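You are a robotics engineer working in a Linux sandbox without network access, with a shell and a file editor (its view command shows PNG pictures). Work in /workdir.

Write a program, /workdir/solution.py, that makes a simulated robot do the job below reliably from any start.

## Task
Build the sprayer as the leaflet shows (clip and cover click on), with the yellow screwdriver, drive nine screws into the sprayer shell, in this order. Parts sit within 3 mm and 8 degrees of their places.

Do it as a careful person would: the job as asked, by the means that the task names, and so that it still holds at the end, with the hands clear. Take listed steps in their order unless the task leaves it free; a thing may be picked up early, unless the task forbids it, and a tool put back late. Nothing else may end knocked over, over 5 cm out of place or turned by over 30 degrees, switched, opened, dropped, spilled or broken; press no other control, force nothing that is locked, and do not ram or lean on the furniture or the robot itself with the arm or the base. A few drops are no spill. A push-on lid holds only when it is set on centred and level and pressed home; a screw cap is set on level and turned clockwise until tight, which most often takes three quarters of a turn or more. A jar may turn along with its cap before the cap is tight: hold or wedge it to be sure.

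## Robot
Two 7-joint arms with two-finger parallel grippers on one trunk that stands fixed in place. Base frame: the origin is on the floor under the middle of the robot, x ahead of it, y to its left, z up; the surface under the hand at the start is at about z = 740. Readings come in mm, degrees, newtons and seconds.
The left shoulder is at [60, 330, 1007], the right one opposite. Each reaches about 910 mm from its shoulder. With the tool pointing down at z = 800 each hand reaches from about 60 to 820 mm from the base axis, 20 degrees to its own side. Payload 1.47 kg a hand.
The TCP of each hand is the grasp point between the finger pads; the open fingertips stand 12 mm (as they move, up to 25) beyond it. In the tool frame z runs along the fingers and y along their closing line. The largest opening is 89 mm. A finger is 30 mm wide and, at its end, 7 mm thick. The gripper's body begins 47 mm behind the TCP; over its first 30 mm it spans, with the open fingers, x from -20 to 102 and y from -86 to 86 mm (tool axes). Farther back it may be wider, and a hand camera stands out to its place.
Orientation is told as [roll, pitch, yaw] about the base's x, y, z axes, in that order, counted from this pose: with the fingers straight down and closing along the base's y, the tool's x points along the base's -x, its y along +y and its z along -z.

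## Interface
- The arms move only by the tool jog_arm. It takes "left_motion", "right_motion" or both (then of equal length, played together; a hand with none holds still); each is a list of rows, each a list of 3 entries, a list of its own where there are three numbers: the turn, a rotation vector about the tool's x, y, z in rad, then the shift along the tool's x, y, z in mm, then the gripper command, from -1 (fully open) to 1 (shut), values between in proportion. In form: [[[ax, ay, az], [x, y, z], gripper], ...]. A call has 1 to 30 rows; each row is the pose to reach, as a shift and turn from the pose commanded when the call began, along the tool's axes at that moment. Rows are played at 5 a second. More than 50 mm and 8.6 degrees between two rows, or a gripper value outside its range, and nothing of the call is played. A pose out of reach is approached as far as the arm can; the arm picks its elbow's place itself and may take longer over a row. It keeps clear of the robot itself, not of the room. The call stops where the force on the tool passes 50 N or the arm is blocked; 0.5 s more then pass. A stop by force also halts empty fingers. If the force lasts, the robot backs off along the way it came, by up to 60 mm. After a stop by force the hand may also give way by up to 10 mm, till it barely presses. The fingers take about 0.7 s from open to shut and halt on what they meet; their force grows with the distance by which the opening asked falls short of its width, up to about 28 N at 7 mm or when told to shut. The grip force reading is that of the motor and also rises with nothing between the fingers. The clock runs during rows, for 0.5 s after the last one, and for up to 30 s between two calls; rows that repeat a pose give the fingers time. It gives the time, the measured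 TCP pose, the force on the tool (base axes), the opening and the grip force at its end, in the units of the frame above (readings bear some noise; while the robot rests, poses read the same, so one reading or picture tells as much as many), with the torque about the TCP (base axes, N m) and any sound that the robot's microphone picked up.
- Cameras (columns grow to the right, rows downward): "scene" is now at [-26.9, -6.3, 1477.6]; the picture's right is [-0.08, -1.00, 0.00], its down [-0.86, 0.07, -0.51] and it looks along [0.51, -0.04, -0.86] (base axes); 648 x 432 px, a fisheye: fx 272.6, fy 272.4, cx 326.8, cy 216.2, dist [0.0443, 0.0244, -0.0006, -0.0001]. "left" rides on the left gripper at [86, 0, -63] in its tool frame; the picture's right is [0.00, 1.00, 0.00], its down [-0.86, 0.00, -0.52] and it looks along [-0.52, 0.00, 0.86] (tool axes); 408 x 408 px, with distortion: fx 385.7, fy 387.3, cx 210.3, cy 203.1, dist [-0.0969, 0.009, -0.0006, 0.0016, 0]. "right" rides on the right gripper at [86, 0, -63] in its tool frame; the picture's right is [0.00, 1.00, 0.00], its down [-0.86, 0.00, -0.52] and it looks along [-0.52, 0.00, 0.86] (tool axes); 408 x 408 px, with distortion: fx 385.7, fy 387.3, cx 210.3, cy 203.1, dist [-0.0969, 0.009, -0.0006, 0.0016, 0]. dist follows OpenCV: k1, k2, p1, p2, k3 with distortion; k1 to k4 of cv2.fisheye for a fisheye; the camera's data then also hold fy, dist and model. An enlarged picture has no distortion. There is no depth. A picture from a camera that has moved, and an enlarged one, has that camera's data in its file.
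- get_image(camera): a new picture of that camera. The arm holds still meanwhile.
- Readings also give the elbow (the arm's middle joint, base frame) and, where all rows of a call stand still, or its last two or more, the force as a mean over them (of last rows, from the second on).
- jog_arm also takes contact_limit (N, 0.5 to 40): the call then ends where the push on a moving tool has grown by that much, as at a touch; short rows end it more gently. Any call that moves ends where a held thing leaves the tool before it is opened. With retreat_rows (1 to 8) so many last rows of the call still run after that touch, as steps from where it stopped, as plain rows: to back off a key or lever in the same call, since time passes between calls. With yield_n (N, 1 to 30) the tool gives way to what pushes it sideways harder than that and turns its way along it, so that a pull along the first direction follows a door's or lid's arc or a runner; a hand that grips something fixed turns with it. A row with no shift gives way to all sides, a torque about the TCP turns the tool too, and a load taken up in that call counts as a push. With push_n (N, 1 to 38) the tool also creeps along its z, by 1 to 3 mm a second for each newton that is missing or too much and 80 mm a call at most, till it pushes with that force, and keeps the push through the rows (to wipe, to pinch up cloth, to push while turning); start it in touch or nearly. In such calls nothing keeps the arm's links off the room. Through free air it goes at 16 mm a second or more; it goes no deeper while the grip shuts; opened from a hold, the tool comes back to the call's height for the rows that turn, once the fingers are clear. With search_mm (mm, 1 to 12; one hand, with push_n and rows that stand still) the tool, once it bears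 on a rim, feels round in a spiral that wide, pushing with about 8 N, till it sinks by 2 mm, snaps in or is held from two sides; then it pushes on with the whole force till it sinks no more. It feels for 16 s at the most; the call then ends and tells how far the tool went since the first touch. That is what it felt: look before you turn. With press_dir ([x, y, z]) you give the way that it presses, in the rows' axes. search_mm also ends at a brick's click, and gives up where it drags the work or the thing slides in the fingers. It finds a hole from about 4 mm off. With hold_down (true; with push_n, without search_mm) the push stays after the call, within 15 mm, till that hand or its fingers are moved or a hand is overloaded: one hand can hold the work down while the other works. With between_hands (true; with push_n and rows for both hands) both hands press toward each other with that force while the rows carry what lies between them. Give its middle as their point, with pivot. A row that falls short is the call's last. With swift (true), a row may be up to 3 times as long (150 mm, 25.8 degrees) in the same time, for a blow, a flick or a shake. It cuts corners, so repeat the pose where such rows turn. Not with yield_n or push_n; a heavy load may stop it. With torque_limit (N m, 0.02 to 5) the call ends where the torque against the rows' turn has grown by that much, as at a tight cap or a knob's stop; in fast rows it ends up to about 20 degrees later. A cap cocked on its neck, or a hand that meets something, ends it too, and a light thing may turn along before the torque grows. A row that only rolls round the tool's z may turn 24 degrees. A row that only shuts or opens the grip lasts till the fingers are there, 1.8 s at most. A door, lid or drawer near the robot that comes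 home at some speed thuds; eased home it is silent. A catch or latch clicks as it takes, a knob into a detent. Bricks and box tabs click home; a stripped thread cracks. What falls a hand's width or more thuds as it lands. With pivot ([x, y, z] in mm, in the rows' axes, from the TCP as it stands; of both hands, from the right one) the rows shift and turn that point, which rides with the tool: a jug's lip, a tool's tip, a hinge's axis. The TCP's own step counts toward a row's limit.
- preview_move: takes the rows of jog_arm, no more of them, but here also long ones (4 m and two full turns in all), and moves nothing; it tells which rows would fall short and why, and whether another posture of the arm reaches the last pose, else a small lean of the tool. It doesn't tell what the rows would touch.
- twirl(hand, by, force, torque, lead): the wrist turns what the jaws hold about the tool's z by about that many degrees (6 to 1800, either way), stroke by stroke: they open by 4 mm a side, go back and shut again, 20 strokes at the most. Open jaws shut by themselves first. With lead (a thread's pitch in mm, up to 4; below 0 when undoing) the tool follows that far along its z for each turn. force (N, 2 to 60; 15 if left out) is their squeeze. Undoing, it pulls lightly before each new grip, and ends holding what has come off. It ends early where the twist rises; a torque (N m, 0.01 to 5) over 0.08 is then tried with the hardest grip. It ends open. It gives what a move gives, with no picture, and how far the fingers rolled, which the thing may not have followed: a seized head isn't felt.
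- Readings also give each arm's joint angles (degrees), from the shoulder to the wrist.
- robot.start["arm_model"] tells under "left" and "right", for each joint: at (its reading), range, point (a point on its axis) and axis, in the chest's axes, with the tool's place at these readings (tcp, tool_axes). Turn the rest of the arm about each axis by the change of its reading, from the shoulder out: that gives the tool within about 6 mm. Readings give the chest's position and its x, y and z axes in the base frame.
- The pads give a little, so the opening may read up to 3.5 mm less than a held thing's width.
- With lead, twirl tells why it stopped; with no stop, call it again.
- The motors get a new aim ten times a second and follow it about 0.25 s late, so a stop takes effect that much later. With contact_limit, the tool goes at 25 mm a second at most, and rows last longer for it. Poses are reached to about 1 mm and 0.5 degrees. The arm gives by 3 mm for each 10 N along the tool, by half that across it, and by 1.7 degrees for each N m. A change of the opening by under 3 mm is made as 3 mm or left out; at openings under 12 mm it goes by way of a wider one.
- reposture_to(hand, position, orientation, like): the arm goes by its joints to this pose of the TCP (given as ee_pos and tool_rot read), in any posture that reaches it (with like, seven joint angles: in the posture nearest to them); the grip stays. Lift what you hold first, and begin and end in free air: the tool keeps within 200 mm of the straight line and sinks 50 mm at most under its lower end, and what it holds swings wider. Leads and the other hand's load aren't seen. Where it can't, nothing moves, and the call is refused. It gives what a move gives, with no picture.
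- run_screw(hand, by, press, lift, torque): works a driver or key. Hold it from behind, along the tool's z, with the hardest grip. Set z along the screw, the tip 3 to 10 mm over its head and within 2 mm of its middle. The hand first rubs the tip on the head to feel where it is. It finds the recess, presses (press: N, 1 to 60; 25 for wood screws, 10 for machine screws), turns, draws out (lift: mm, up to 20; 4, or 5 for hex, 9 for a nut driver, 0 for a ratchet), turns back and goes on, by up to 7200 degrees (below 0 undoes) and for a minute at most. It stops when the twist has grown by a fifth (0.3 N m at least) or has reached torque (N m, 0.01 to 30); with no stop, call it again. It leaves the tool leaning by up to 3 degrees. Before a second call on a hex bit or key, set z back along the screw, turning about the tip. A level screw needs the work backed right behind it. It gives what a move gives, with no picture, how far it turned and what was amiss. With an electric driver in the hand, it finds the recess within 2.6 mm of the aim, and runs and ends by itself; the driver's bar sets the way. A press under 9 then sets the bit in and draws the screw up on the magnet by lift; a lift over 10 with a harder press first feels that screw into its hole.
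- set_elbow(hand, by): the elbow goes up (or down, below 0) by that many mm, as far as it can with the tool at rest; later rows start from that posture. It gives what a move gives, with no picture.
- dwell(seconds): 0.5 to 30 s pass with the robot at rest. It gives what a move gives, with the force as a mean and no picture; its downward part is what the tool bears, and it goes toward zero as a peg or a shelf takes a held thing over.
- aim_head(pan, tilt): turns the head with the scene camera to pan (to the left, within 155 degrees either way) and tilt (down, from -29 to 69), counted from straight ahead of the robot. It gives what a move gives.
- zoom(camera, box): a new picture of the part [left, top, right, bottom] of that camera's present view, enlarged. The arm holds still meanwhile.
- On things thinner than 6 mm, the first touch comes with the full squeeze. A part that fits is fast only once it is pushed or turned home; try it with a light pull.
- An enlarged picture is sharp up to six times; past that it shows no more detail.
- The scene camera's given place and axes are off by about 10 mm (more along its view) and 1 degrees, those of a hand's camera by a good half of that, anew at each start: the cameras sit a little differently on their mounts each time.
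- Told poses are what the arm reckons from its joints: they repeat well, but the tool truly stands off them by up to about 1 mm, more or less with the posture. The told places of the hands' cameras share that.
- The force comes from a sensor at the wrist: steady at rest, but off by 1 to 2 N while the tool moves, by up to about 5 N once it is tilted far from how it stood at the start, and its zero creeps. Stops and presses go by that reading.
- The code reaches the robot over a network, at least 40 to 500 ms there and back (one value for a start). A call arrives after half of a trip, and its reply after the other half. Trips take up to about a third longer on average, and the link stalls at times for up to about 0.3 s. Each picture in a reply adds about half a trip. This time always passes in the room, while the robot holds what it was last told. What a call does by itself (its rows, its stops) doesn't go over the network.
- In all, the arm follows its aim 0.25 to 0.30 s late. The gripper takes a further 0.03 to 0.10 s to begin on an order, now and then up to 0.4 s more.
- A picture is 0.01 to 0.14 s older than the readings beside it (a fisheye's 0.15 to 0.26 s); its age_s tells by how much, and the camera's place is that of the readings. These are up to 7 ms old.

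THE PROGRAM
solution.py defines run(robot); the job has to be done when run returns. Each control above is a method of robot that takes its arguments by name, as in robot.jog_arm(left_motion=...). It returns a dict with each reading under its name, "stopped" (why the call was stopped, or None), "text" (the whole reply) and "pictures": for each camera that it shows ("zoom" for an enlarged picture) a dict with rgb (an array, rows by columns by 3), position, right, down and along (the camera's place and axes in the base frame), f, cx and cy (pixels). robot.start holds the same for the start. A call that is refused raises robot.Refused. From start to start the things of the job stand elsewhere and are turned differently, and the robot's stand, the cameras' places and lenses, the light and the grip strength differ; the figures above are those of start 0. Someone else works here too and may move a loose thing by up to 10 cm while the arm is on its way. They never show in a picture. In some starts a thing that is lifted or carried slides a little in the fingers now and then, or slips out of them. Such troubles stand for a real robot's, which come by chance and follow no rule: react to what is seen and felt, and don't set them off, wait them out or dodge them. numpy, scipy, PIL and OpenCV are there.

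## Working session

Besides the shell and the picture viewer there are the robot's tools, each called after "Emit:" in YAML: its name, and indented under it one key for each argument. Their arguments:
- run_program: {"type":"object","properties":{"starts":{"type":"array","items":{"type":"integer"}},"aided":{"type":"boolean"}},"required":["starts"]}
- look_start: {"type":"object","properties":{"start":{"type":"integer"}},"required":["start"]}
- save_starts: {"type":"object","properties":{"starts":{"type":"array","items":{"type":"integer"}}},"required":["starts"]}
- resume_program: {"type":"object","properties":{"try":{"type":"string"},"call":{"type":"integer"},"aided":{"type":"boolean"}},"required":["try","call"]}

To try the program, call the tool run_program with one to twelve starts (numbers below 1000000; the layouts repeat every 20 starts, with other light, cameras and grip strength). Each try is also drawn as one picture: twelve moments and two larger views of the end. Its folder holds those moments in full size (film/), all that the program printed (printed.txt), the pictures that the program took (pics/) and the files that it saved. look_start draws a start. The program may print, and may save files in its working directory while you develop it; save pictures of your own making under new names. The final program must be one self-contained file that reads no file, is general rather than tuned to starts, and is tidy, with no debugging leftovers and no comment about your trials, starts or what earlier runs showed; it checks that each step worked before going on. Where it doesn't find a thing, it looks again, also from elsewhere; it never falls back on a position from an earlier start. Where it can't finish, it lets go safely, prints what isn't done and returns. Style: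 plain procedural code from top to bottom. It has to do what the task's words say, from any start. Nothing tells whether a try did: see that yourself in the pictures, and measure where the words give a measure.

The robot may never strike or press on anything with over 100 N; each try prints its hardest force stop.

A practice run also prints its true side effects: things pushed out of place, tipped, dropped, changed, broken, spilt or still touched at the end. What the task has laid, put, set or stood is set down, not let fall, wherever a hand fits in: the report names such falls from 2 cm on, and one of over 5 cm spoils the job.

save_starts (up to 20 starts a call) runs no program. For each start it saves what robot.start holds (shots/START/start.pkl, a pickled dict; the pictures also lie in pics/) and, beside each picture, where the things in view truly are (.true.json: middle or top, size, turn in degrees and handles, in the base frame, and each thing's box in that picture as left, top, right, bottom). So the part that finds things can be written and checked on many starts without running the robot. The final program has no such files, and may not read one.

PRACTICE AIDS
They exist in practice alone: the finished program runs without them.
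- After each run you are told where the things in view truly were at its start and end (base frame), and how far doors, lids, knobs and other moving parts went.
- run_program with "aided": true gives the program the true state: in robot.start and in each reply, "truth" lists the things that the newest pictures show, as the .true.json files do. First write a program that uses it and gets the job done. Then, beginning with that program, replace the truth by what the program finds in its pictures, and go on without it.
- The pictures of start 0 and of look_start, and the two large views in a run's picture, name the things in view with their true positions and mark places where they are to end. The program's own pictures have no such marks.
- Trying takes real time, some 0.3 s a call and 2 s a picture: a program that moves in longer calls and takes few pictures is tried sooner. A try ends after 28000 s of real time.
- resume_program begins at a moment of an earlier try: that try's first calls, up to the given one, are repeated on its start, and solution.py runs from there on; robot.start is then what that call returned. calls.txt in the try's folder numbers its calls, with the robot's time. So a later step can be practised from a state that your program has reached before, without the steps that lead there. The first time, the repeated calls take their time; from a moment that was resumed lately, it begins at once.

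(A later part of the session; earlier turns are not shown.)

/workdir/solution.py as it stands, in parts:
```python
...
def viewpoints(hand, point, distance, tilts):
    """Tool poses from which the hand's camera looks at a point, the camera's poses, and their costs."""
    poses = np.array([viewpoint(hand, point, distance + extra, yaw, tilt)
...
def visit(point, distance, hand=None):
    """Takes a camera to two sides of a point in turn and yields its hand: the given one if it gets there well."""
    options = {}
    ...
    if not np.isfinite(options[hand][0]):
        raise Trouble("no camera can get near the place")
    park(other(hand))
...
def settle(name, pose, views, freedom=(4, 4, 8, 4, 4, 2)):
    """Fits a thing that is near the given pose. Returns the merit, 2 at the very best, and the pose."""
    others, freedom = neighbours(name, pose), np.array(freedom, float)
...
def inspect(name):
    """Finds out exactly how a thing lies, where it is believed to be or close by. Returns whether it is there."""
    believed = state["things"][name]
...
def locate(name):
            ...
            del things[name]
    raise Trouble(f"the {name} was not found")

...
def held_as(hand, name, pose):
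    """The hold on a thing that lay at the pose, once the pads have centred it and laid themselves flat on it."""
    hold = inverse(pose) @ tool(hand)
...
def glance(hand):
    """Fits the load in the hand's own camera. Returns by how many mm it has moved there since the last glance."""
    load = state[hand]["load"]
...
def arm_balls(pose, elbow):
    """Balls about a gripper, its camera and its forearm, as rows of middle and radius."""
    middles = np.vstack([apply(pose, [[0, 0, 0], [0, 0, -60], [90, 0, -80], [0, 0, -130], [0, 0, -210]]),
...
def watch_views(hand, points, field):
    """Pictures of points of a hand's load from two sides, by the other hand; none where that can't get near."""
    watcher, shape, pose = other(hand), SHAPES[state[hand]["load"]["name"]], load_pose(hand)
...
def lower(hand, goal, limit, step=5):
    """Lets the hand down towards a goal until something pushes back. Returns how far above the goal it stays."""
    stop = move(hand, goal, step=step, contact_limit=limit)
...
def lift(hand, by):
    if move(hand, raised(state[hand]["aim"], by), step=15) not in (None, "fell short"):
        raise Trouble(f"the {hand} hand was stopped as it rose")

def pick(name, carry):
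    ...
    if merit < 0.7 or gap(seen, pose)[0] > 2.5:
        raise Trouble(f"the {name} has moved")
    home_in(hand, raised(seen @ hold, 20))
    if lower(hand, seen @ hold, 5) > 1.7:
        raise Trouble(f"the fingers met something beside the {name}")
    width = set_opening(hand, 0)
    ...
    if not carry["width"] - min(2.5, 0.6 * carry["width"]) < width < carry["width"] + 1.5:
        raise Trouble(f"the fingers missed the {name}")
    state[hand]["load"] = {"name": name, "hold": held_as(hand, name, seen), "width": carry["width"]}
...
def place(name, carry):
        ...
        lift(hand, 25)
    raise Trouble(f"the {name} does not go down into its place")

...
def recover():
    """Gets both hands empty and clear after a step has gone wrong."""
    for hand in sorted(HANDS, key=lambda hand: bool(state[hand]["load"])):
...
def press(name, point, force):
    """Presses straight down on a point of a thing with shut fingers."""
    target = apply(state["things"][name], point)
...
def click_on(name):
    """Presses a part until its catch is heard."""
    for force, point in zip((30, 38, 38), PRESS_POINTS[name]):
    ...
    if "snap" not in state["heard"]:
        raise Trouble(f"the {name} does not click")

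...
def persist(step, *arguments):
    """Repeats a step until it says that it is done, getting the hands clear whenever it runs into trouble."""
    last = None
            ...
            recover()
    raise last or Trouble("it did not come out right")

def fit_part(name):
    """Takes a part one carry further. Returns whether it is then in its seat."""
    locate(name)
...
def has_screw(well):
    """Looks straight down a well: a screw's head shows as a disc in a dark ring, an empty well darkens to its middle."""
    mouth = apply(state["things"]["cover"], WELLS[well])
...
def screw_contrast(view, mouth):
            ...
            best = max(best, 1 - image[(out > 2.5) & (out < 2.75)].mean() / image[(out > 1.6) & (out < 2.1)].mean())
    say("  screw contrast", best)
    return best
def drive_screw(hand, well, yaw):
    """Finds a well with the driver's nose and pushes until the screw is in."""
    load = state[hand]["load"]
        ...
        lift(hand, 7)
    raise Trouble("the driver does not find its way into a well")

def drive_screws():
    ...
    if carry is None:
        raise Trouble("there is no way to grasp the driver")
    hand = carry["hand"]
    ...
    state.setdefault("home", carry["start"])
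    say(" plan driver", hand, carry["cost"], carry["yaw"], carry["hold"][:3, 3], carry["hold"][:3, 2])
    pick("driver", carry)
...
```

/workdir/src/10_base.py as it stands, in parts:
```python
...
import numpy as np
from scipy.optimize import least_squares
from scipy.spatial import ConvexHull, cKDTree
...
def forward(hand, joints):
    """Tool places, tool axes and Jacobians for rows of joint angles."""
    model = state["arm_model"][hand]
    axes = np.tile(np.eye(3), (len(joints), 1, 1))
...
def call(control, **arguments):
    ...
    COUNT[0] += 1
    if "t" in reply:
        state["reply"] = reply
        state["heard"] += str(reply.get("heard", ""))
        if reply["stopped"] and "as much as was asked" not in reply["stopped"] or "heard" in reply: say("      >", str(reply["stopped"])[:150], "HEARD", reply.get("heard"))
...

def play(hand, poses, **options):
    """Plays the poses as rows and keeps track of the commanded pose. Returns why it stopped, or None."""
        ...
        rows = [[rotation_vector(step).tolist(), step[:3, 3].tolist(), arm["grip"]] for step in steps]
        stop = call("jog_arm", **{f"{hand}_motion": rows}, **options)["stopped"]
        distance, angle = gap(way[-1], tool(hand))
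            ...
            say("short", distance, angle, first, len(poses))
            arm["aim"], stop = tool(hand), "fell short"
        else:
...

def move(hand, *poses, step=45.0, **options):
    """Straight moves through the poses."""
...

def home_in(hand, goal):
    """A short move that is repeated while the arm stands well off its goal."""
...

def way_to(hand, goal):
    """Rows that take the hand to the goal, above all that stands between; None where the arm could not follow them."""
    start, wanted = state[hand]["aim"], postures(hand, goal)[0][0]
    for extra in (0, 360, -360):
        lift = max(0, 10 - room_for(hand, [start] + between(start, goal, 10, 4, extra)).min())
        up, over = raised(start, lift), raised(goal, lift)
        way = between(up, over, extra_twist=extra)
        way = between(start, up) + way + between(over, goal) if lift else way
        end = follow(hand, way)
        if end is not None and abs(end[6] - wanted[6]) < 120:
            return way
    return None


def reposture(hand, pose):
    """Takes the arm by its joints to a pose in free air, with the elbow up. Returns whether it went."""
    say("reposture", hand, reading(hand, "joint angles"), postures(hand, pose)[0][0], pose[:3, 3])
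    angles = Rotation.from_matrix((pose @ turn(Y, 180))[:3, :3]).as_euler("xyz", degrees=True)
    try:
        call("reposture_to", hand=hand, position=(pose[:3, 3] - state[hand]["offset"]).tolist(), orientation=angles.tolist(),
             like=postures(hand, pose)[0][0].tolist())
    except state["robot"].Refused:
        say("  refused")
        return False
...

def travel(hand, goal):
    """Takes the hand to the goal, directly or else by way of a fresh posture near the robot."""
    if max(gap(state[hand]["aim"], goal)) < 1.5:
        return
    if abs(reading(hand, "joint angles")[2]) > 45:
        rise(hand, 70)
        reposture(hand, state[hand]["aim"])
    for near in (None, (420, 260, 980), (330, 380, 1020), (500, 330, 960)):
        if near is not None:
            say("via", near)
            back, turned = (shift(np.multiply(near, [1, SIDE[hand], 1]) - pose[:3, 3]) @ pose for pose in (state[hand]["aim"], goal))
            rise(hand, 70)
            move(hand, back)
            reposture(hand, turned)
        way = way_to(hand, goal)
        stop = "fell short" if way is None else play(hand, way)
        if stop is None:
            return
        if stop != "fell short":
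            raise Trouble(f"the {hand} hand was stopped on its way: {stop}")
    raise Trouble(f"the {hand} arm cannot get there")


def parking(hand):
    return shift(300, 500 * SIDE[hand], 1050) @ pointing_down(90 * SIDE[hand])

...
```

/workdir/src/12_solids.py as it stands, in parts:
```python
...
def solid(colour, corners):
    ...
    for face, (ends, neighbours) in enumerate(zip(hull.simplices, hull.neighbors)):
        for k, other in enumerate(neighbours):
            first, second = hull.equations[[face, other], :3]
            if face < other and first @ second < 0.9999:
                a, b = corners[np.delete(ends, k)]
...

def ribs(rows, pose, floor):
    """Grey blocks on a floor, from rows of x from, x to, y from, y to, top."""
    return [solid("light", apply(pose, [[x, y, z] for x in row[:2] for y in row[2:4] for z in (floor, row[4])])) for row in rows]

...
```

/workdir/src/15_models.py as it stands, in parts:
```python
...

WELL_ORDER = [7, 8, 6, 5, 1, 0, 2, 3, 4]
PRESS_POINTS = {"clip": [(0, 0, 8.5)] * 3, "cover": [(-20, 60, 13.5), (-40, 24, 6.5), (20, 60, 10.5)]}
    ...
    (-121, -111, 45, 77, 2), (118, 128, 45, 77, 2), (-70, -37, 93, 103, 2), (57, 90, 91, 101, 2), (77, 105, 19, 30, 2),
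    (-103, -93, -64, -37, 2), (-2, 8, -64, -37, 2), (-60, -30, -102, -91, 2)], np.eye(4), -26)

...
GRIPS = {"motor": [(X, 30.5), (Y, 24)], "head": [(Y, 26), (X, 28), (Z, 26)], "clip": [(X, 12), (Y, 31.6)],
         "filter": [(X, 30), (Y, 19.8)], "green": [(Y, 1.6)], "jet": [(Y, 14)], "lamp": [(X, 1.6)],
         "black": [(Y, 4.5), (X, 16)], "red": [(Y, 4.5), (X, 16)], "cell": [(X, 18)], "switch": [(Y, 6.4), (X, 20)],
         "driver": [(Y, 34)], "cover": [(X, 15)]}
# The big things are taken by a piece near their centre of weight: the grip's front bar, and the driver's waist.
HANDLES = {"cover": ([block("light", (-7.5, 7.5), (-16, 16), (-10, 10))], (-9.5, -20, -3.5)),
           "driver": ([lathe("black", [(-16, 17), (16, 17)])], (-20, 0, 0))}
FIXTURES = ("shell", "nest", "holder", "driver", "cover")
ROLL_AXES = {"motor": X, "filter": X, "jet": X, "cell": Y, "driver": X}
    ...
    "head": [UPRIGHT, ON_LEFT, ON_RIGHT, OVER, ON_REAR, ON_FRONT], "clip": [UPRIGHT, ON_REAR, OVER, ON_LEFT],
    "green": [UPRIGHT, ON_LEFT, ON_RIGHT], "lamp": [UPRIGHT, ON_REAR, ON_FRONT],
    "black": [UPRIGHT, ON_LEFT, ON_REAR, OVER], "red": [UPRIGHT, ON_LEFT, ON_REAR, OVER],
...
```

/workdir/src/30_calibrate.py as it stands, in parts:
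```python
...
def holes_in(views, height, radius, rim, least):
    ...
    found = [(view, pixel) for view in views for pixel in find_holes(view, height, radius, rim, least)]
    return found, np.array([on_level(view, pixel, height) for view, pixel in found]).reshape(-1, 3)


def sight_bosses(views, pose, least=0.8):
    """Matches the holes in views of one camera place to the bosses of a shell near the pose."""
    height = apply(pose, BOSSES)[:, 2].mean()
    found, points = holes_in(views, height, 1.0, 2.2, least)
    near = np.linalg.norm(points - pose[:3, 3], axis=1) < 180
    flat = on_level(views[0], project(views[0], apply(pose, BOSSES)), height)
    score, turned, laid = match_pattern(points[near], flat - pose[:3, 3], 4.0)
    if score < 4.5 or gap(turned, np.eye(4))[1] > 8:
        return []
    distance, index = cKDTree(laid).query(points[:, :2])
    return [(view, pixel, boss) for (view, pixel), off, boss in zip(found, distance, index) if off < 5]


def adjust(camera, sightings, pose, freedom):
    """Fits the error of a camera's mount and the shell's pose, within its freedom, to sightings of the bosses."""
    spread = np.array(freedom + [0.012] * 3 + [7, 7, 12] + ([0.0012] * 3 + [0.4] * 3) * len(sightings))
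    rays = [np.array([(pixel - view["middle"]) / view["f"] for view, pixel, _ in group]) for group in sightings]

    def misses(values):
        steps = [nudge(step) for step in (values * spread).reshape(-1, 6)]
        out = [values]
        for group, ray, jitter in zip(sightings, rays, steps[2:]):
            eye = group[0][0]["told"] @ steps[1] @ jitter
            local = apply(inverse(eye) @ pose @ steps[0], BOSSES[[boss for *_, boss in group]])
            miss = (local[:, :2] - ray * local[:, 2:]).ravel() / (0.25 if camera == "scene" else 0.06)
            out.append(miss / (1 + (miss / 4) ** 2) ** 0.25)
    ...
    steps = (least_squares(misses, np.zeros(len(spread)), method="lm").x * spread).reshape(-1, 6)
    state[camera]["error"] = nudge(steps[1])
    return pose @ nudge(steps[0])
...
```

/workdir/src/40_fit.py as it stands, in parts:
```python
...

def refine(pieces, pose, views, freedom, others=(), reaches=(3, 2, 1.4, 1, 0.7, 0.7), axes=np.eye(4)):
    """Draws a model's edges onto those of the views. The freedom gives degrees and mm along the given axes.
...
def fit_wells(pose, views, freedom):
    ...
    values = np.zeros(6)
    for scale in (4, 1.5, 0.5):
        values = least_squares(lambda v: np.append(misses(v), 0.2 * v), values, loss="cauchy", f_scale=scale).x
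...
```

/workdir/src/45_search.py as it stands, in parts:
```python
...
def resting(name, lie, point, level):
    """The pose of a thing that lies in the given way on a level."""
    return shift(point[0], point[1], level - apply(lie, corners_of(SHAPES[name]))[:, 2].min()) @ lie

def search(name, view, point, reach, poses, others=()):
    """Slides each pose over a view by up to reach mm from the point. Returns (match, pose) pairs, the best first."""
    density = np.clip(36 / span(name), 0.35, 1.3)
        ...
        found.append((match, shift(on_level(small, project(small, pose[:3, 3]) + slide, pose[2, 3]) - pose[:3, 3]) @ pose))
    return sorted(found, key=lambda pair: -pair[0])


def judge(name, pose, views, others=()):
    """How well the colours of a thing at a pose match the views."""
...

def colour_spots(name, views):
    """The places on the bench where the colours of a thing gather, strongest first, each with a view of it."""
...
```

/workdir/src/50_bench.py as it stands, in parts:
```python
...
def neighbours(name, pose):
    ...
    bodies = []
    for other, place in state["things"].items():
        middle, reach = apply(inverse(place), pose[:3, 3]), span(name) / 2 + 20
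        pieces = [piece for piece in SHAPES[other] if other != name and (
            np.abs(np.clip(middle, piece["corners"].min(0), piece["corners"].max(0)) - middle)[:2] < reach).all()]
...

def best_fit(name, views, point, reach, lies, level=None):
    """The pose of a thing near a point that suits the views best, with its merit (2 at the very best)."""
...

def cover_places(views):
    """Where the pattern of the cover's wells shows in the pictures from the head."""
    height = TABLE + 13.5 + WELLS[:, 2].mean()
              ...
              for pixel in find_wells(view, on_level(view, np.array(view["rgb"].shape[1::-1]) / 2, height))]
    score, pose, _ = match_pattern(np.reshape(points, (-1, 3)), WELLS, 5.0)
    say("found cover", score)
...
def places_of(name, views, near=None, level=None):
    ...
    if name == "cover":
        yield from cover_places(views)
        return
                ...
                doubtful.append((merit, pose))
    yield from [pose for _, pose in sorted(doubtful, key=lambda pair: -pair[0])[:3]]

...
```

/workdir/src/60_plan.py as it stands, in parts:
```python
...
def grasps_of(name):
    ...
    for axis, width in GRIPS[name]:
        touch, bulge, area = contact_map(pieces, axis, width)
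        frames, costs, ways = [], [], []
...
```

```bash
cd /workdir && cat runs/023_start3/out.txt | cut -c1-620
```

```text
inspect cover right 2 [546.15, -547.91, 753.98] [-125.67, -0.02, 0.23] moved [0.83, 0.3] ground [0.48, 0.23]
  hover 2.0 [-0.6, 0.51, -0.0] 0.01
    home [-0.49, 0.71, 0.13] 0.32
   lower 5 False off [-0.21, 0.19, -0.13] F [0.0, 0.3, -0.3]
  width 15.1 15 28.1 [0.2, 0.4, -0.3]
   watch cost 0.85
   watch cover 0.36 [-0.84, 0.94, 0.8] [0.69, 0.0, 0.35] [0.36, 0.36, 0.36, 0.36, 0.36, 0.36, 0.36, 0.36]
    home [0.04, -1.12, 0.35] 0.28
   lower 2.5 True off [-0.44, 0.92, 4.55] F [-1.4, -0.2, 0.4]
first 1.5 0 4 1.55 [1.02, 0.83, 1.55]
   watch cost 0.85
   watch cover 0.55 [0.29, 0.21, 0.12] [0.25, 0.0, 0.3] [0.55, 0.55, 0.55, 0.55, 0.55, 0.45, 0.55, 0.45]
    home [-0.36, -0.02, -0.25] 0.14
   lower 2.5 True off [-0.44, 0.12, 21.85] F [0.2, 0.2, -0.7]
first -1.5 0 4 18.85 [-1.99, 0.09, 18.8]
      > stopped in row 3 (right hand): it sank and bears again, or is held from two sides; the commanded pose is now the measured one HEARD None
   NEW KEYS [('the right tool went since the first touch', [-0.9, 0.8, -8.3])]
  searched 4.2 [-1.08, 0.69, 9.35] [-0.3, 0.6, 0.1] t: 607.0
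left_ee_pos: [300.5, 499.9, 1048.7]
left_tool_rot: [0.0, 0.1, 90.0]
left_wrist_force: [0.1, -0.6, 0.6]
left_mean force: [0.07, -0.5, 0.56]
left_torque: [0.1, 0.0, 0.0]
left_gripper_width: 88.8
left_grip_force: 0.1
left_joint angles: [20.9, -50.2, -36.9, 133.8, -27.3, 90.0, -94.7]
left_elbow: [-114.0, 430.1, 1227.0]
right_ee_pos: [531.2, -189.4, 813.1]
right_tool_rot: [2.8, 2.2, -179.9]
ri
   watch cost 1.74
   watch cover 0.73 [-0.55, 0.07, -0.04] [-0.6, 0.43, 0.27] [0.73, 0.73, 0.73, 0.73, 0.73, 0.73, 0.73, 0.73]
    home [-0.55, -0.09, -0.03] 0.24
   lower 2.5 True off [0.05, 0.39, 12.73] F [0.4, 0.2, 0.0]
first 0 1.5 4 9.73 [0.09, 1.91, 9.77]
      > stopped in row 3 (right hand): it sank and bears again, or is held from two sides; the commanded pose is now the measured one HEARD None
  searched 4.3 [-0.06, 0.17, 1.48] [-0.3, 0.3, 0.5] t: 636.2
left_ee_pos: [299.5, 499.9, 1049.3]
left_tool_rot: [-0.2, -0.1, 89.9]
left_wrist_force: [-0.1, -0.2, 0.3]
left_mean force: [-0.03, -0.3, 0.4]
left_torque: [0.04, -0.03, 0.0]
left_gripper_width: 88.8
left_grip_force: 0.2
left_joint angles: [19.7, -49.9, -36.1, 134.1, -26.9, 89.6, -95.5]
left_elbow: [-115.1, 425.0, 1227.9]
right_ee_pos: [533.3, -190.4, 806.5]
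right_tool_rot: [-0.2, 0.0, -17
   watch cost 0.85
   watch cover 0.55 [0.76, -0.31, -0.32] [0.26, -0.02, 0.04] [0.55, 0.55, 0.55, 0.55, 0.55, 0.55, 0.55, 0.45]
    home [-0.45, -0.19, -0.43] 0.38
   lower 2.5 True off [0.15, -0.21, 22.33] F [0.4, 0.2, -0.6]
first 0 -1.5 4 19.33 [0.2, -1.65, 19.36]
      > stopped in row 3 (right hand): it sank and bears again, or is held from two sides; the commanded pose is now the measured one HEARD None
  searched 4.4 [0.59, -2.09, 11.14] [0.1, 0.1, 0.7] t: 666.5
left_ee_pos: [299.8, 499.6, 1049.1]
left_tool_rot: [-0.1, -0.1, 90.0]
left_wrist_force: [0.3, -0.1, 0.4]
left_mean force: [0.13, -0.43, 0.4]
left_torque: [0.04, 0.05, 0.0]
left_gripper_width: 88.8
left_grip_force: 0.0
left_joint angles: [18.6, -49.2, -35.6, 134.2, -26.2, 89.1, -96.2]
left_elbow: [-114.1, 420.9, 1231.0]
right_ee_pos: [533.5, -192.0, 815.0]
right_tool_rot: [2.3, 2.1, -179.7
   watch cost 1.73
   watch cover 0.73 [0.35, -0.07, -0.12] [0.27, 0.17, -0.0] [0.73, 0.73, 0.73, 0.73, 0.73, 0.73, 0.73, 0.73]
    home [-1.15, 0.31, -0.52] 0.11
    home [0.35, -0.09, 0.18] 0.11
   lower 2.5 True off [-0.15, 0.39, 12.92] F [-0.1, 0.2, 0.7]
first 2 2 8 9.92 [1.83, 2.4, 9.89]
      > stopped in row 3 (right hand): it sank and bears again, or is held from two sides; the commanded pose is now the measured one HEARD None
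  searched 6.5 [0.69, 0.18, 1.06] [0.0, 0.6, 1.0] t: 700.1
left_ee_pos: [299.9, 499.5, 1048.9]
left_tool_rot: [0.1, 0.0, 90.1]
left_wrist_force: [0.1, -0.4, 0.4]
left_mean force: [-0.02, -0.35, 0.38]
left_torque: [0.08, 0.01, 0.0]
left_gripper_width: 88.8
left_grip_force: 0.0
left_joint angles: [18.2, -48.7, -35.4, 134.0, -25.9, 89.0, -96.4]
left_elbow: [-113.1, 419.0, 1232.1]
right_ee_pos: [533.7, -189.9, 806.1]
right_tool_rot: [-0.1, -0.1, -179
   watch cost 0.85
   watch cover 0.45 [-0.07, -0.14, -0.29] [0.0, 0.11, 0.05] [0.45, 0.45, 0.45, 0.45, 0.45, 0.45, 0.45, 0.45]
    home [-0.35, -0.69, -0.62] 0.27
   lower 2.5 True off [0.25, 0.39, 22.02] F [0.2, 0.1, -0.7]
first -2 -2 8 19.02 [-1.74, -1.59, 19.02]
      > stopped in row 3 (right hand): it sank and bears again, or is held from two sides; the commanded pose is now the measured one HEARD None
  searched 3.2 [-0.59, -0.96, 8.94] [-0.3, 0.2, 0.5] t: 727.9
left_ee_pos: [300.1, 499.8, 1049.0]
left_tool_rot: [0.0, -0.2, 90.1]
left_wrist_force: [-0.2, -0.1, 0.3]
left_mean force: [-0.11, -0.26, 0.33]
left_torque: [0.02, -0.04, 0.0]
left_gripper_width: 88.8
left_grip_force: 0.1
left_joint angles: [16.8, -48.1, -34.7, 134.2, -25.3, 88.4, -97.2]
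left_elbow: [-112.9, 413.0, 1235.1]
right_ee_pos: [532.1, -190.3, 812.9]
right_tool_rot: [2.3, 1.7, 179
   watch cost 1.73
   watch cover 0.73 [0.09, -0.69, -1.24] [-0.36, 0.95, 0.09] [0.73, 0.73, 0.73, 0.73, 0.73, 0.73, 0.64, 0.73]
```

```bash
cd /workdir && cat > /tmp/t.py <<'E'
def run(robot):
    restore(robot,'/workdir/runs/021_start0/cp_motor.pkl')
    try:
        for name, spot, axis, width, sides in (("lamp",(400,100),Y,32,(1,-1)),("green",(400,330),X,34,(1,-1))):
            locate(name)
            carry = plan(name); hand=carry["hand"]
            if name=="green": pass
            pick(name, carry)
            hold=state[hand]["load"]["hold"]
            up=state["things"]["board"][:3,:3]
            pose=np.eye(4); pose[:3,:3]=up
            pose=shift(spot[0],spot[1],TABLE+22)@pose@turn(axis,35*sides[0])
            travel(hand,raised(pose@hold,40)); lower(hand,raised(pose@hold,-8),1.5)
            state[hand]["load"]=None; set_opening(hand,45); lift(hand,60)
            state["things"][name]=pose
            for tilt in (0,30,45):
                locate(name)
                p=state["things"][name]
                say("lies",name,p[:3,3],p[2,:3])
                # fingers close along `axis`; hand leans towards the board's top edge
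                top=p[:3,2]*[1,1,0]; top/=np.linalg.norm(top)
                close=np.cross(Z,top)
                best=None
                for half in (1,-1):
                    z=-Z*np.cos(np.radians(tilt))-top*np.sin(np.radians(tilt)); y=close*half
                    g=np.eye(4); g[:3,:3]=np.array([np.cross(y,z),y,z]).T
                    pts=apply(g,finger_points(width,width+7)+[0,0,tip_reach(width)])
                    low=pts[pts[:,2]<pts[:,2].min()+0.05].mean(0)
                    g=shift(np.array([p[0,3],p[1,3],TABLE])+top*4-low)@g
                    for h in HANDS:
                        c=reach_costs(h,g[None])[0]+room_costs(name,g[None])[0]
                        if best is None or c<best[0]: best=(c,h,g)
                c,h,g=best
                park(other(h)); set_opening(h,width+8); travel(h,raised(g,40)); home_in(h,raised(g,10))
                say("  touch",lower(h,raised(g,-4),2,2)-4, reading(h,"wrist_force"))
                w=set_opening(h,0)
                say("  pinch",tilt,w,reading(h,"wrist_force"),tool(h)[:3,3]-g[:3,3])
                lift(h,30)
                say("  lifted",reading(h,"gripper_width"))
                state[h]["load"]={"name":name,"hold":inverse(p)@g,"width":width}
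                if reading(h,"gripper_width")>20:
                    measure_hold(h)
                    lower(h,raised(g,-1),2); 
                state[h]["load"]=None
                set_opening(h,width+8); lift(h,50)
    except Trouble as t:
        say("TROUBLE",t)
    finally:
        keep_state(); dump()
E
tools/build.sh /tmp/t.py
```

```text
built
```

Emit:
resume_program:
  try: "021_start0"
  call: 90

```text
start 0: the program ran to its end; ended at 327 s after 122 calls; force stops 0; side effects: spr board is still touched; picture: runs/024_start0/film.png
truly, at the start (base frame, mm): pump motor middle [628.0, 226.0, 760.0], turned -107.0 degrees; pump head middle [517.0, 357.0, 753.0], turned 29.0 degrees; green circuit board middle [612.0, 91.0, 763.0], turned -96.0 degrees; line filter middle [562.0, 233.0, 758.0], turned -107.0 degrees; brass jet middle [554.0, 162.0, 755.0], turned 85.0 degrees; blue lamp board middle [547.0, 94.0, 761.0], turned -96.0 degrees; red contact middle [509.0, 192.0, 762.0], turned -96.0 degrees; black contact middle [459.0, 197.0, 762.0], turned -96.0 degrees; sprayer cell middle [489.0, 250.0, 757.0], turned -96.0 degrees; teal micro switch middle [400.0, -25.0, 750.0], turned 58.0 degrees; orange motor clip middle [373.0, 224.0, 746.0], turned 131.0 degrees; sprayer cover middle [447.0, -427.0, 753.0], turned -128.0 degrees; yellow screwdriver middle [699.0, -346.0, 757.0], turned -75.0 degrees; sprayer shell middle [553.0, -100.0, 771.0], turned -90.0 degrees; grey parts board middle [544.0, 166.0, 749.0], turned -96.0 degrees; leaflet middle [819.0, 9.0, 873.0], turned -79.0 degrees
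truly, at the end (base frame, mm): pump motor middle [628.0, 226.0, 760.0], turned -103.0 degrees; green circuit board middle [387.0, 314.0, 771.0], turned -101.0 degrees; line filter middle [562.0, 233.0, 758.0], turned -103.0 degrees; brass jet middle [554.0, 162.0, 755.0], turned 85.0 degrees; blue lamp board middle [399.0, 94.0, 741.0], turned 84.0 degrees; red contact middle [509.0, 192.0, 762.0], turned -96.0 degrees; black contact middle [459.0, 197.0, 762.0], turned -96.0 degrees; sprayer cell middle [489.0, 250.0, 757.0], turned -96.0 degrees; teal micro switch middle [400.0, -25.0, 750.0], turned 58.0 degrees; orange motor clip middle [373.0, 224.0, 746.0], turned 131.0 degrees; sprayer cover middle [447.0, -427.0, 753.0], turned -128.0 degrees; yellow screwdriver middle [699.0, -346.0, 757.0], turned -75.0 degrees; sprayer shell middle [553.0, -100.0, 771.0], turned -90.0 degrees; grey parts board middle [544.0, 166.0, 749.0], turned -96.0 degrees
```

```bash
cd /workdir && grep -v "home\|repost\|->" runs/024_start0/out.txt | cut -c1-220
```

```text
inspect lamp left 1.48 [547.2, 93.26, 760.59] [-96.14, -0.07, 0.15] moved [0.55, 0.38] ground [0.4, 0.16]
via (420, 260, 980)
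  hover 1.46 [-0.15, 0.64, 0.0] 0.39
   lower 5 False off [0.14, -0.47, -0.41] F [0.2, 0.0, 0.0]
  width 1.7 1.6 23.6 [0.3, 0.0, 0.0]
   glance lamp moved 0.52 share 0.9 None [-0.39, 0.0, -0.23] w 1.7
   lower 1.5 False off [-0.16, -0.11, -0.49] F [-0.2, -0.1, -0.4]
inspect lamp left 1.39 [398.93, 94.4, 741.1] [159.93, 89.81, -104.31] moved [21.67, 55.07] ground [0.7, 0.19]
lies lamp [398.93, 94.4, 741.8] [-1.0, 0.0, 0.0]
   lower 2 True off [-0.04, -0.09, 9.03] F [0.0, -0.3, 0.4]
  touch 5.03 [0.0, -0.3, 0.4]
  pinch 0 0.0 [0.3, -0.2, -0.1] [-0.04, -0.09, 4.93]
  lifted 0.0
inspect lamp right 1.88 [398.86, 94.18, 741.22] [108.48, 89.19, -155.97] moved [0.63, 0.84] ground [0.58, 0.81]
lies lamp [398.86, 94.18, 741.8] [-1.0, 0.0, 0.0]
   lower 2 True off [-0.3, -0.46, 10.54] F [-0.2, -0.1, 0.2]
  touch 6.54 [-0.2, -0.1, 0.2]
  pinch 30 0.0 [0.1, 0.1, -0.5] [-0.3, -0.46, 6.44]
  lifted 0.0
inspect lamp right 1.89 [399.25, 94.01, 740.94] [103.13, 89.4, -161.21] moved [0.96, 0.61] ground [0.86, 0.6]
lies lamp [399.25, 94.01, 741.8] [-1.0, 0.0, 0.0]
   lower 2 True off [-0.36, -0.61, 10.86] F [-0.2, -0.3, 0.2]
  touch 6.86 [-0.2, -0.3, 0.2]
  pinch 45 0.0 [0.0, -0.2, -0.4] [-0.36, -0.61, 6.86]
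  lifted 0.0
inspect green right 1.74 [614.11, 90.37, 763.11] [-95.65, -0.11, 0.06] moved [0.52, 0.21] ground [0.12, 0.12]
  hover 1.44 [0.4, 0.69, 0.0] 0.28
   lower 5 False off [-0.18, -0.17, -0.55] F [0.2, -0.1, -0.2]
  width 1.7 1.6 24.0 [0.3, -0.1, -0.4]
   glance green moved 0.82 share 0.82 None [-0.3, -0.28, -0.38] w 1.7
   lower 1.5 False off [-0.12, -0.5, -0.47] F [0.2, -0.5, -0.1]
inspect green left 1.92 [390.16, 331.3, 743.85] [80.79, 0.11, 77.93] moved [20.68, 176.8] ground [0.0, 0.0]
lies green [390.16, 331.3, 743.85] [-0.0, 0.98, 0.21]
   lower 2 True off [0.4, -0.18, 3.86] F [0.1, -0.4, 0.6]
  touch -0.14 [0.1, -0.4, 0.6]
  pinch 0 16.7 [-5.3, -5.6, 16.4] [0.6, -2.18, 5.56]
  lifted 1.7
inspect green left 1.9 [387.16, 313.92, 743.9] [80.17, 10.34, 89.19] moved [17.64, 15.25] ground [0.0, 0.0]
lies green [387.16, 313.92, 743.9] [-0.18, 0.98, 0.01]
   lower 2 True off [0.22, 0.03, 4.45] F [-0.4, -0.3, 0.2]
  touch 0.45 [-0.4, -0.3, 0.2]
  pinch 30 33.7 [0.8, -0.1, 2.4] [0.62, -0.07, 1.25]
  lifted 33.7
   watch cost 5.17
   NEW KEYS [('right hand out of reach, approached as far as the arm can', 'row 16 (row 16: the arm would meet the other arm; short by 21.0 mm and 2.0 degrees)')]
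short 152.84 17.66 0 19
via (420, 260, 980)
via (330, 380, 1020)
short 79.68 39.91 20 45
via (500, 330, 960)
short 81.26 41.15 20 45
TROUBLE the right arm cannot get there
```

```bash
cd /workdir && cat > /tmp/t.py <<'E'
def run(robot):
    restore(robot,'/workdir/runs/021_start0/cp_motor.pkl')
    try:
        r=call("preview_move",left_motion=[[[0,0,0],[0,0,50],-1],[[0,0,0],[900,0,50],-1]]); say({k:v for k,v in r.items() if k!="pictures"})
        r=call("preview_move",left_motion=[[[0,0,0],[0,0,50],-1]]); say({k:v for k,v in r.items() if k!="pictures"})
        for name, spot, axis, width, side in (("lamp",(385,100),Y,32,-1),("green",(385,330),X,34,-1)):
            locate(name)
            carry = plan(name); hand=carry["hand"]
            pick(name, carry)
            hold=state[hand]["load"]["hold"]
            up=state["things"]["board"][:3,:3]
            pose=np.eye(4); pose[:3,:3]=up
            pose=shift(spot[0],spot[1],TABLE+22)@pose@turn(axis,35*side)
            travel(hand,raised(pose@hold,40)); lower(hand,raised(pose@hold,-8),4)
            state[hand]["load"]=None; set_opening(hand,45); lift(hand,60)
            state["things"][name]=pose
            for tilt,push in ((0,0),(30,0),(45,0),(0,8),(30,8),(45,8),(-30,4),(-45,4)):
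                locate(name)
                p=state["things"][name]
                say("lies",name,p[:3,3],p[2,:3])
                top=p[:3,2]*[1,1,0]; top/=np.linalg.norm(top)
                close=np.cross(Z,top)
                best=None
                for half in (1,-1):
                    z=-Z*np.cos(np.radians(tilt))-top*np.sin(np.radians(tilt)); y=close*half
                    g=np.eye(4); g[:3,:3]=np.array([np.cross(y,z),y,z]).T
                    pts=apply(g,finger_points(width,width+7)+[0,0,tip_reach(width)])
                    low=pts[pts[:,2]<pts[:,2].min()+0.05].mean(0)
                    g=shift(np.array([p[0,3],p[1,3],TABLE])+top*4-low)@g
                    for h in HANDS:
                        c=reach_costs(h,g[None])[0]+room_costs(name,g[None])[0]
                        if best is None or c<best[0]: best=(c,h,g)
                c,h,g=best
                if not np.isfinite(c): say("no reach",tilt); continue
                park(other(h)); set_opening(h,width+6); travel(h,raised(g,40)); home_in(h,raised(g,10))
                say("  touch",lower(h,raised(g,-5),5,3)-5, reading(h,"wrist_force"))
                if push:
                    opts=dict(push_n=push,press_dir=(-tool(h)[2,:3]).tolist())
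                    play(h,[state[h]["aim"]]*4,**opts); say("  pushed",reading(h,"wrist_force"),tool(h)[:3,3]-g[:3,3])
                w=set_opening(h,0)
                say("  PINCH",h,tilt,push,w,reading(h,"wrist_force"),tool(h)[:3,3]-g[:3,3])
                lift(h,20)
                say("  lifted",reading(h,"gripper_width"))
                state[h]["load"]={"name":name,"hold":inverse(p)@g,"width":width}
                glance(h)
                lower(h,raised(g,0),5)
                state[h]["load"]=None
                set_opening(h,width+8); lift(h,50)
    except Trouble as t:
        say("TROUBLE",t)
    finally:
        keep_state(); dump()
E
tools/build.sh /tmp/t.py
```

```text
built
```

Emit:
resume_program:
  try: "021_start0"
  call: 90

```text
start 0: the program ran to its end; ended at 336 s after 167 calls; force stops 0; side effects: spr board is still touched; picture: runs/025_start0/film.png
truly, at the start (base frame, mm): pump motor middle [628.0, 226.0, 760.0], turned -107.0 degrees; pump head middle [517.0, 357.0, 753.0], turned 29.0 degrees; green circuit board middle [612.0, 91.0, 763.0], turned -96.0 degrees; line filter middle [562.0, 233.0, 758.0], turned -107.0 degrees; brass jet middle [554.0, 162.0, 755.0], turned 85.0 degrees; blue lamp board middle [547.0, 94.0, 761.0], turned -96.0 degrees; red contact middle [509.0, 192.0, 762.0], turned -96.0 degrees; black contact middle [459.0, 197.0, 762.0], turned -96.0 degrees; sprayer cell middle [489.0, 250.0, 757.0], turned -96.0 degrees; teal micro switch middle [400.0, -25.0, 750.0], turned 58.0 degrees; orange motor clip middle [373.0, 224.0, 746.0], turned 131.0 degrees; sprayer cover middle [447.0, -427.0, 753.0], turned -128.0 degrees; yellow screwdriver middle [699.0, -346.0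, 757.0], turned -75.0 degrees; sprayer shell middle [553.0, -100.0, 771.0], turned -90.0 degrees; grey parts board middle [544.0, 166.0, 749.0], turned -96.0 degrees; leaflet middle [819.0, 9.0, 873.0], turned -79.0 degrees
truly, at the end (base frame, mm): pump motor middle [628.0, 226.0, 760.0], turned -102.0 degrees; pump head middle [517.0, 357.0, 753.0], turned 29.0 degrees; green circuit board middle [484.0, -325.0, 941.0], turned -96.0 degrees; line filter middle [562.0, 233.0, 758.0], turned -102.0 degrees; brass jet middle [554.0, 162.0, 755.0], turned 85.0 degrees; blue lamp board middle [386.0, 105.0, 741.0], turned 89.0 degrees; sprayer cell middle [489.0, 250.0, 757.0], turned -96.0 degrees; sprayer cover middle [447.0, -427.0, 753.0], turned -128.0 degrees; yellow screwdriver middle [699.0, -346.0, 757.0], turned -75.0 degrees; sprayer shell middle [553.0, -100.0, 771.0], turned -90.0 degrees
```

```bash
cd /workdir && head -2 runs/025_start0/out.txt | cut -c1-900; grep  "PINCH\|lifted\|touch\|lies\|glance\|TROUB\|pushed\|no reach" runs/025_start0/out.txt | cut -c1-160
```

```text
{'stopped': None, 'text': 'left hand would fall short: row 2 (row 2: the arm is stretched; short by 95.0 mm and 0.0 degrees; no clear posture reaches the last pose from here)', 'left hand would fall short': 'row 2 (row 2: the arm is stretched; short by 95.0 mm and 0.0 degrees; no clear posture reaches the last pose from here)'}
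{'stopped': None, 'text': 'every row is in reach', 'every row is in reach': ''}
   glance lamp moved 0.47 share 0.89 None [-0.37, 0.17, -0.02] w 1.7
lies lamp [385.93, 105.82, 740.8] [1.0, 0.0, 0.0]
  touch -0.87 [-0.1, -0.4, 0.9]
  PINCH right 0 0 31.3 [0.4, -0.1, 1.8] [0.36, -0.17, -0.07]
  lifted 31.3
   glance lamp moved 0.39 share 0.94 None [-0.68, 0.17, 0.35] w 31.3
lies lamp [386.84, 105.74, 740.8] [1.0, -0.0, 0.0]
  touch 0.35 [0.6, -0.3, 1.2]
  PINCH right 30 0 32.0 [0.7, 0.1, 0.6] [0.02, -0.05, 0.75]
  lifted 32.0
   glance lamp moved 0.65 share 0.93 None [-0.45, 0.42, 0.87] w 32.0
lies lamp [387.59, 105.81, 740.8] [1.0, -0.0, 0.0]
  touch 1.06 [-0.1, 0.4, 0.8]
  PINCH left 45 0 32.0 [-0.4, 0.0, 1.4] [-0.73, -0.36, 1.46]
  lifted 32.0
   glance lamp moved 1.06 share 0.95 None [-0.88, 0.68, 0.63] w 32.0
lies lamp [387.15, 105.54, 740.8] [1.0, 0.0, 0.0]
  touch -0.77 [0.3, -0.4, 0.6]
  pushed [-2.7, -4.5, 9.7] [0.4, -0.4, -0.87]
  PINCH right 0 8 31.3 [-2.2, -2.7, 9.1] [0.5, 0.7, -0.17]
  lifted 31.3
   glance lamp moved 0.98 share 0.92 None [-1.09, 0.41, 0.05] w 31.3
lies lamp [387.2, 105.34, 740.8] [1.0, -0.0, 0.0]
  touch 0.55 [0.7, 0.2, 0.9]
  pushed [0.0, -2.7, 8.3] [0.38, -0.45, 0.35]
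  PINCH right 30 8 32.0 [0.5, -1.3, 7.6] [0.38, 0.35, 0.85]
  lifted 32.0
   glance lamp moved 0.51 share 0.95 None [-0.66, 0.13, 1.06] w 32.0
lies lamp [387.06, 104.79, 740.8] [1.0, -0.0, 0.0]
  touch 1.16 [-0.5, 0.4, 1.0]
  pushed [-2.7, 1.4, 8.6] [0.09, -0.13, 0.96]
  PINCH left 45 8 32.0 [-1.2, 1.2, 7.8] [0.69, 0.17, 1.46]
  lifted 32.0
   glance lamp moved 0.83 share 0.94 None [-0.39, 0.42, 0.77] w 32.0
lies lamp [386.93, 104.1, 740.8] [1.0, -0.0, 0.0]
  touch 0.94 [-0.2, 0.2, 0.9]
  pushed [-1.4, 1.1, 5.4] [0.09, 0.65, 0.84]
  PINCH left -30 4 32.0 [-1.2, 0.0, 5.3] [0.39, -0.45, 1.24]
  lifted 32.0
   glance lamp moved 0.96 share 0.93 None [0.65, 0.43, 0.19] w 32.0
lies lamp [386.27, 104.35, 740.8] [1.0, -0.0, 0.0]
  touch 1.06 [-1.3, 0.1, 0.6]
  pushed [-0.9, 0.1, 3.1] [0.01, -0.31, 1.26]
  PINCH left -45 4 32.0 [0.2, -0.6, 2.6] [-0.59, -0.61, 1.76]
  lifted 32.0
   glance lamp moved 0.45 share 0.95 None [-0.38, 0.06, 0.71] w 32.0
   glance green moved 0.68 share 0.73 None [0.23, -0.48, -0.22] w 1.7
TROUBLE the right arm cannot get there
```

```bash
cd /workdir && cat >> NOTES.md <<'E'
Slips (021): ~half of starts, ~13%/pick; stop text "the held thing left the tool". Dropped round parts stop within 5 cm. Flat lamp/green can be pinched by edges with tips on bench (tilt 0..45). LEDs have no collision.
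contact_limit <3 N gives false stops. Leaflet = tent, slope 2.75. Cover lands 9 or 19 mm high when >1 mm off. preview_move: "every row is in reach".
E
python3 - <<'E'
exec(open('/workdir/tools/ed.py').read())
p='src/10_base.py'
sub(p,'from scipy.optimize','from scipy.ndimage import maximum_filter1d\nfrom scipy.optimize')
cut(p,'def play(hand','        stop = call(','''def rows_of(hand, poses):
    steps = [inverse(state[hand]["aim"]) @ pose for pose in poses]
    return {f"{hand}_motion": [[rotation_vector(step).tolist(), step[:3, 3].tolist(), state[hand]["grip"]] for step in steps]}


def play(hand, poses, **options):
    """Plays the poses as rows and keeps track of the commanded pose. Returns why it stopped, or None."""
    arm = state[hand]
    for first in range(0, len(poses), 20):
        way = [arm["aim"], *poses[first:first + 20]]
''')
sub(p,'''call("jog_arm", **{f"{hand}_motion": rows}, **options)''','''call("jog_arm", **rows_of(hand, way[1:]), **options)''')
cut(p,'def move(hand','def home_in','''def through(poses, step=45.0):
    return [pose for a, b in zip(poses, poses[1:]) for pose in between(a, b, step)]


def move(hand, goal, step=45.0, **options):
    return play(hand, between(state[hand]["aim"], goal, step), **options)


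''')
cut(p,'def way_to(','def reposture(','''def way_to(hand, goal):
    """Rows that take the hand to the goal, no higher than what stands between requires; None where the arm could not follow."""
    start, wanted = state[hand]["aim"], postures(hand, goal)[0][0]
    for extra in (0, 360, -360):
        line = [start] + between(start, goal, 8 if state[hand]["load"] else 11, 1.95, extra)
        lifts = maximum_filter1d(np.maximum(0, 10 - room_for(hand, line)), 15)
        knots = [raised(line[k], lifts[k]) for k in [*range(0, len(line) - 1, 4), -1]]
        way = through([start] * int(lifts[0] > 0) + knots + [goal] * int(lifts[-1] > 0))
        end = follow(hand, way)
        if end is not None and abs(end[6] - wanted[6]) < 120:
            return way
    return None


def clear_way_to(hand, goal):
    """Such rows, if the robot's own preview finds that they keep clear of the other arm too."""
    way = way_to(hand, goal)
    if way is not None and "fall short" not in call("preview_move", **rows_of(hand, way[::-(len(way) // 30 + 1)][::-1]))["text"]:
        return way
    return None


''')
cut(p,'def travel(','def parking(','''def travel(hand, goal):
    """Takes the hand to the goal, directly or else by way of a fresh posture."""
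    if max(gap(state[hand]["aim"], goal)) < 1.5:
        return
    twisted = abs(reading(hand, "joint angles")[2]) > 45 and not state[hand]["load"]
    for detour in ("none", "on the spot", (450, 260, 940), (500, 330, 960), (330, 380, 1020))[twisted:]:
        if detour == "on the spot":
            rise(hand, 70)
            reposture(hand, state[hand]["aim"])
        elif detour != "none":
            say("via", detour, bool(state[hand]["load"]))
            back, turned = (shift(np.multiply(detour, [1, SIDE[hand], 1]) - pose[:3, 3]) @ pose for pose in (state[hand]["aim"], goal))
            rise(hand, 70)
            move(hand, back)
            reposture(hand, turned)
        way = way_to(hand, goal)
        stop = "fell short" if way is None else play(hand, way)
        if stop is None:
            return
        if stop != "fell short":
            raise Trouble(f"the {hand} hand was stopped on its way: {stop}")
    raise Trouble(f"the {hand} arm cannot get there")


''')
sub(p,'''    if "t" in reply:
        state["reply"]''','''    if "t" in reply:
        if control == "jog_arm": CHAOS["calls"] += 1
        state["reply"]''')

p='src/12_solids.py'
sub(p,'''        for k, other in enumerate(neighbours):
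            first, second = hull.equations[[face, other], :3]
            if face < other and''','''        for k, neighbour in enumerate(neighbours):
            first, second = hull.equations[[face, neighbour], :3]
            if face < neighbour and''')
sub(p,'''def ribs(rows, pose, floor):
    """Grey blocks on a floor, from rows of x from, x to, y from, y to, top."""
    return [solid("light",''','''def ribs(rows, pose, floor, colour="light"):
    """Blocks on a floor, from rows of x from, x to, y from, y to, top."""
    return [solid(colour,''')

p='src/15_models.py'
sub(p,'(-60, -30, -102, -91, 2)], np.eye(4), -26)','(-60, -30, -102, -91, 2)], np.eye(4), -26, "black")')
sub(p,'WELL_ORDER = [7, 8, 6, 5, 1, 0, 2, 3, 4]','WELL_ORDER = [6, 8, 7, 5, 1, 0, 2, 3, 4]')
sub(p,'''"green": [(Y, 1.6)], "jet": [(Y, 14)], "lamp": [(X, 1.6)],
         "black": [(Y, 4.5), (X, 16)], "red": [(Y, 4.5), (X, 16)], "cell": [(X, 18)], "switch": [(Y, 6.4), (X, 20)],
         "driver": [(Y, 34)], "cover": [(X, 15)]}''','''"green": [(Y, 1.6), (X, 34), (Z, 30)], "jet": [(Y, 14)],
         "lamp": [(X, 1.6), (Y, 32), (Z, 26)], "black": [(Y, 4.5), (X, 16), (Z, 28)], "red": [(Y, 4.5), (X, 16), (Z, 28)],
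         "cell": [(X, 18)], "switch": [(Y, 6.4), (X, 20)], "driver": [(Y, 34)], "cover": [(X, 15)]}
# A circuit board that has fallen flat is pinched by its edges, with the fingertips on the bench; there it counts as this thick.
SLABS = {"green": [block("green", (-17, 17), (-3, 3), (-15, 15))], "lamp": [block("blue", (-3, 3), (-16, 16), (-13, 13))]}''')
sub(p,''',
           "driver": ([lathe("black", [(-16, 17), (16, 17)])], (-20, 0, 0))}''',''',
           "driver": ([], (-20, 0, 0))}''')
sub(p,'''"green": [UPRIGHT, ON_LEFT, ON_RIGHT],''','''"green": [UPRIGHT, ON_LEFT, turn(X, 102), turn(Y, -10) @ ON_RIGHT],''')

p='src/30_calibrate.py'
sub(p,'''def adjust(camera, sightings, pose, freedom):
    """Fits the error of a camera's mount and the shell's pose, within its freedom, to sightings of the bosses."""
    spread = np.array(freedom + [0.012] * 3 + [7, 7, 12] + ([0.0012] * 3 + [0.4] * 3) * len(sightings))''',
'''def adjust(camera, sightings, pose, freedom, doubt=1.0):
    """Fits the shell's pose, within its freedom, and the error of a camera's mount, as far as it is in doubt, to sightings."""
    spread = np.hstack([freedom, doubt * np.array([0.012] * 3 + [7, 7, 12]), ([0.0012] * 3 + [0.4] * 3) * len(sightings)])''')
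sub(p,'''group[0][0]["told"] @ steps[1] @ jitter''','''group[0][0]["pose"] @ steps[1] @ jitter''')
sub(p,'''    state[camera]["error"] = nudge(steps[1])''','''    state[camera]["error"] = state[camera]["error"] @ nudge(steps[1])''')

p='src/40_fit.py'
sub(p,'''    for scale in (4, 1.5, 0.5):''','''    for scale in (freedom[3], 1.5, 0.5):''')

p='src/45_search.py'
sub(p,'''Returns (match, pose) pairs, the best first."""''','''Returns (match, pose) pairs."""''')
sub(p,'''    return sorted(found, key=lambda pair: -pair[0])


def judge''','''    return found


def ranked(pairs):
    return sorted(pairs, key=lambda pair: -pair[0])


def search_in_depth(name, views, point, reach, poses):
    """As search, but in two views: each pose is put where the two lines of sight to it come nearest."""
    eyes, found = np.array([view["pose"][:3, 3] for view in views]), []
    for pairs in zip(*(search(name, view, point, reach, poses) for view in views)):
        rays = np.array([pose[:3, 3] for _, pose in pairs]) - eyes
        ends = eyes + rays * np.linalg.lstsq(rays.T * [1, -1], eyes[1] - eyes[0], rcond=None)[0][:, None]
        match = np.mean([match for match, _ in pairs]) - 0.02 * np.linalg.norm(ends[0] - ends[1])
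        found.append((match, shift(ends.mean(0) - pairs[0][1][:3, 3]) @ pairs[0][1]))
    return ranked(found)


def distinct(name, pairs, count):
    """The first few of some (match, pose) pairs that are turned well apart."""
    chosen = []
    for match, pose in pairs:
        if len(chosen) < count and all(gap(unrolled(name, pose), kept)[1] > 25 for _, kept in chosen):
            chosen.append((match, unrolled(name, pose)))
    return chosen


def judge''')
cut(p,'def colour_spots(',None,'''def accounted_for(view, colour):
    """The pixels of a view where a known thing or a finger has the colour."""
    mask = np.zeros(view["rgb"].shape[:2], np.uint8)
    for pieces, pose in [(SHAPES[name], pose) for name, pose in state["things"].items()] + fingers_in(view):
        for corners in [apply(pose, piece["corners"]) for piece in pieces if piece["colour"] == colour]:
            if in_sight(view, corners).any():
                fill(mask, np.clip(project(view, corners), -3000, 3000)[:, ::-1], 1)
    return cv2.dilate(mask, np.ones((7, 7)))


def colour_spots(name, views):
    """The places on the bench where the colours of a thing gather unaccounted for, strongest first, each with a view of it."""
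    spots = []
    colours = {piece["colour"] for piece in SHAPES[name]}
    colours = colours - {"brass"} if name in ("motor", "head", "black", "holder") else colours - {"light", "black"}
    for view in views:
        size = np.array(view["rgb"].shape[1::-1])
        width = span(name) * scale_at(view, on_level(view, size / 2, TABLE)) / 4
        strength = np.inf
        for colour in {"green"} if name == "green" else colours:
            like = likeness(view["rgb"], colour) * (1 if colour == "light" else 1 - accounted_for(view, colour))
            like = cv2.resize(like, None, fx=0.25, fy=0.25, interpolation=cv2.INTER_AREA)
            if colour != "light":
                like -= cv2.morphologyEx(like, cv2.MORPH_OPEN, np.ones((int(1.1 * width),) * 2), borderType=cv2.BORDER_REPLICATE)
            strength = np.minimum(strength, cv2.GaussianBlur(like, (0, 0), width / 4) * (4 if colour == "light" else 1))
        for row, column in zip(*np.nonzero((strength == cv2.dilate(strength, np.ones((7, 7)))) & (strength > 0.03))):
            pixel = 4 * np.array([column, row]) + 1.5
            inset = ramp(min(*pixel, *(size - pixel)), 0, 4 * width)
            spots.append((strength[row, column] * inset, on_level(view, pixel, TABLE + 12), view))
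    chosen = []
    for _, point, view in ranked(spots):
        if all(np.linalg.norm(point - kept) > 0.5 * span(name) for kept, _ in chosen):
            chosen.append((point, view))
    return chosen
''')

p='src/50_bench.py'
sub(p,'''    for other, place in state["things"].items():''','''    for thing, place in state["things"].items():''')
sub(p,'''SHAPES[other] if other != name and (''','''SHAPES[thing] if thing != name and (''')
cut(p,'def best_fit(','def cover_places','''def merit_of(name, pose, views, freedom, reaches):
    """Fits a thing to the views from a pose. Returns the merit, 2 at the very best, and the fitted pose."""
    others = neighbours(name, pose)
    pose, share = refine(SHAPES[name], pose, views, np.array(freedom, float), others, reaches)
    sunk = support_level(pose[:3, 3]) - apply(pose, corners_of(SHAPES[name]))[:, 2].min()
    return share + judge(name, pose, views, others) - 0.1 * max(0, sunk - 1.5), unrolled(name, pose)


def best_fit(name, views, point, reach, lies, level=None):
    """The merit and the pose of a thing that lies near a point in one of the given ways."""
    level = support_level(point) if level is None else level
    tries = []
    for lie in lies:
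        poses = [resting(name, turn(Z, yaw) @ lie, point, level) for yaw in range(0, 360, 18)]
        found = ranked(search(name, views[0], point, reach, poses, neighbours(name, poses[0]) if name not in HANDLES else ()))
        tries += [found[0]] + [pair for pair in found if gap(pair[1], found[0][1])[1] > 50][:1]
    if views[0]["camera"] == "scene":
        fits = [merit_of(name, pose, views, (3, 3, 15, 6, 6, 1.5), 1.3 * WIDE) for _, pose in ranked(tries)[:3]]
    else:
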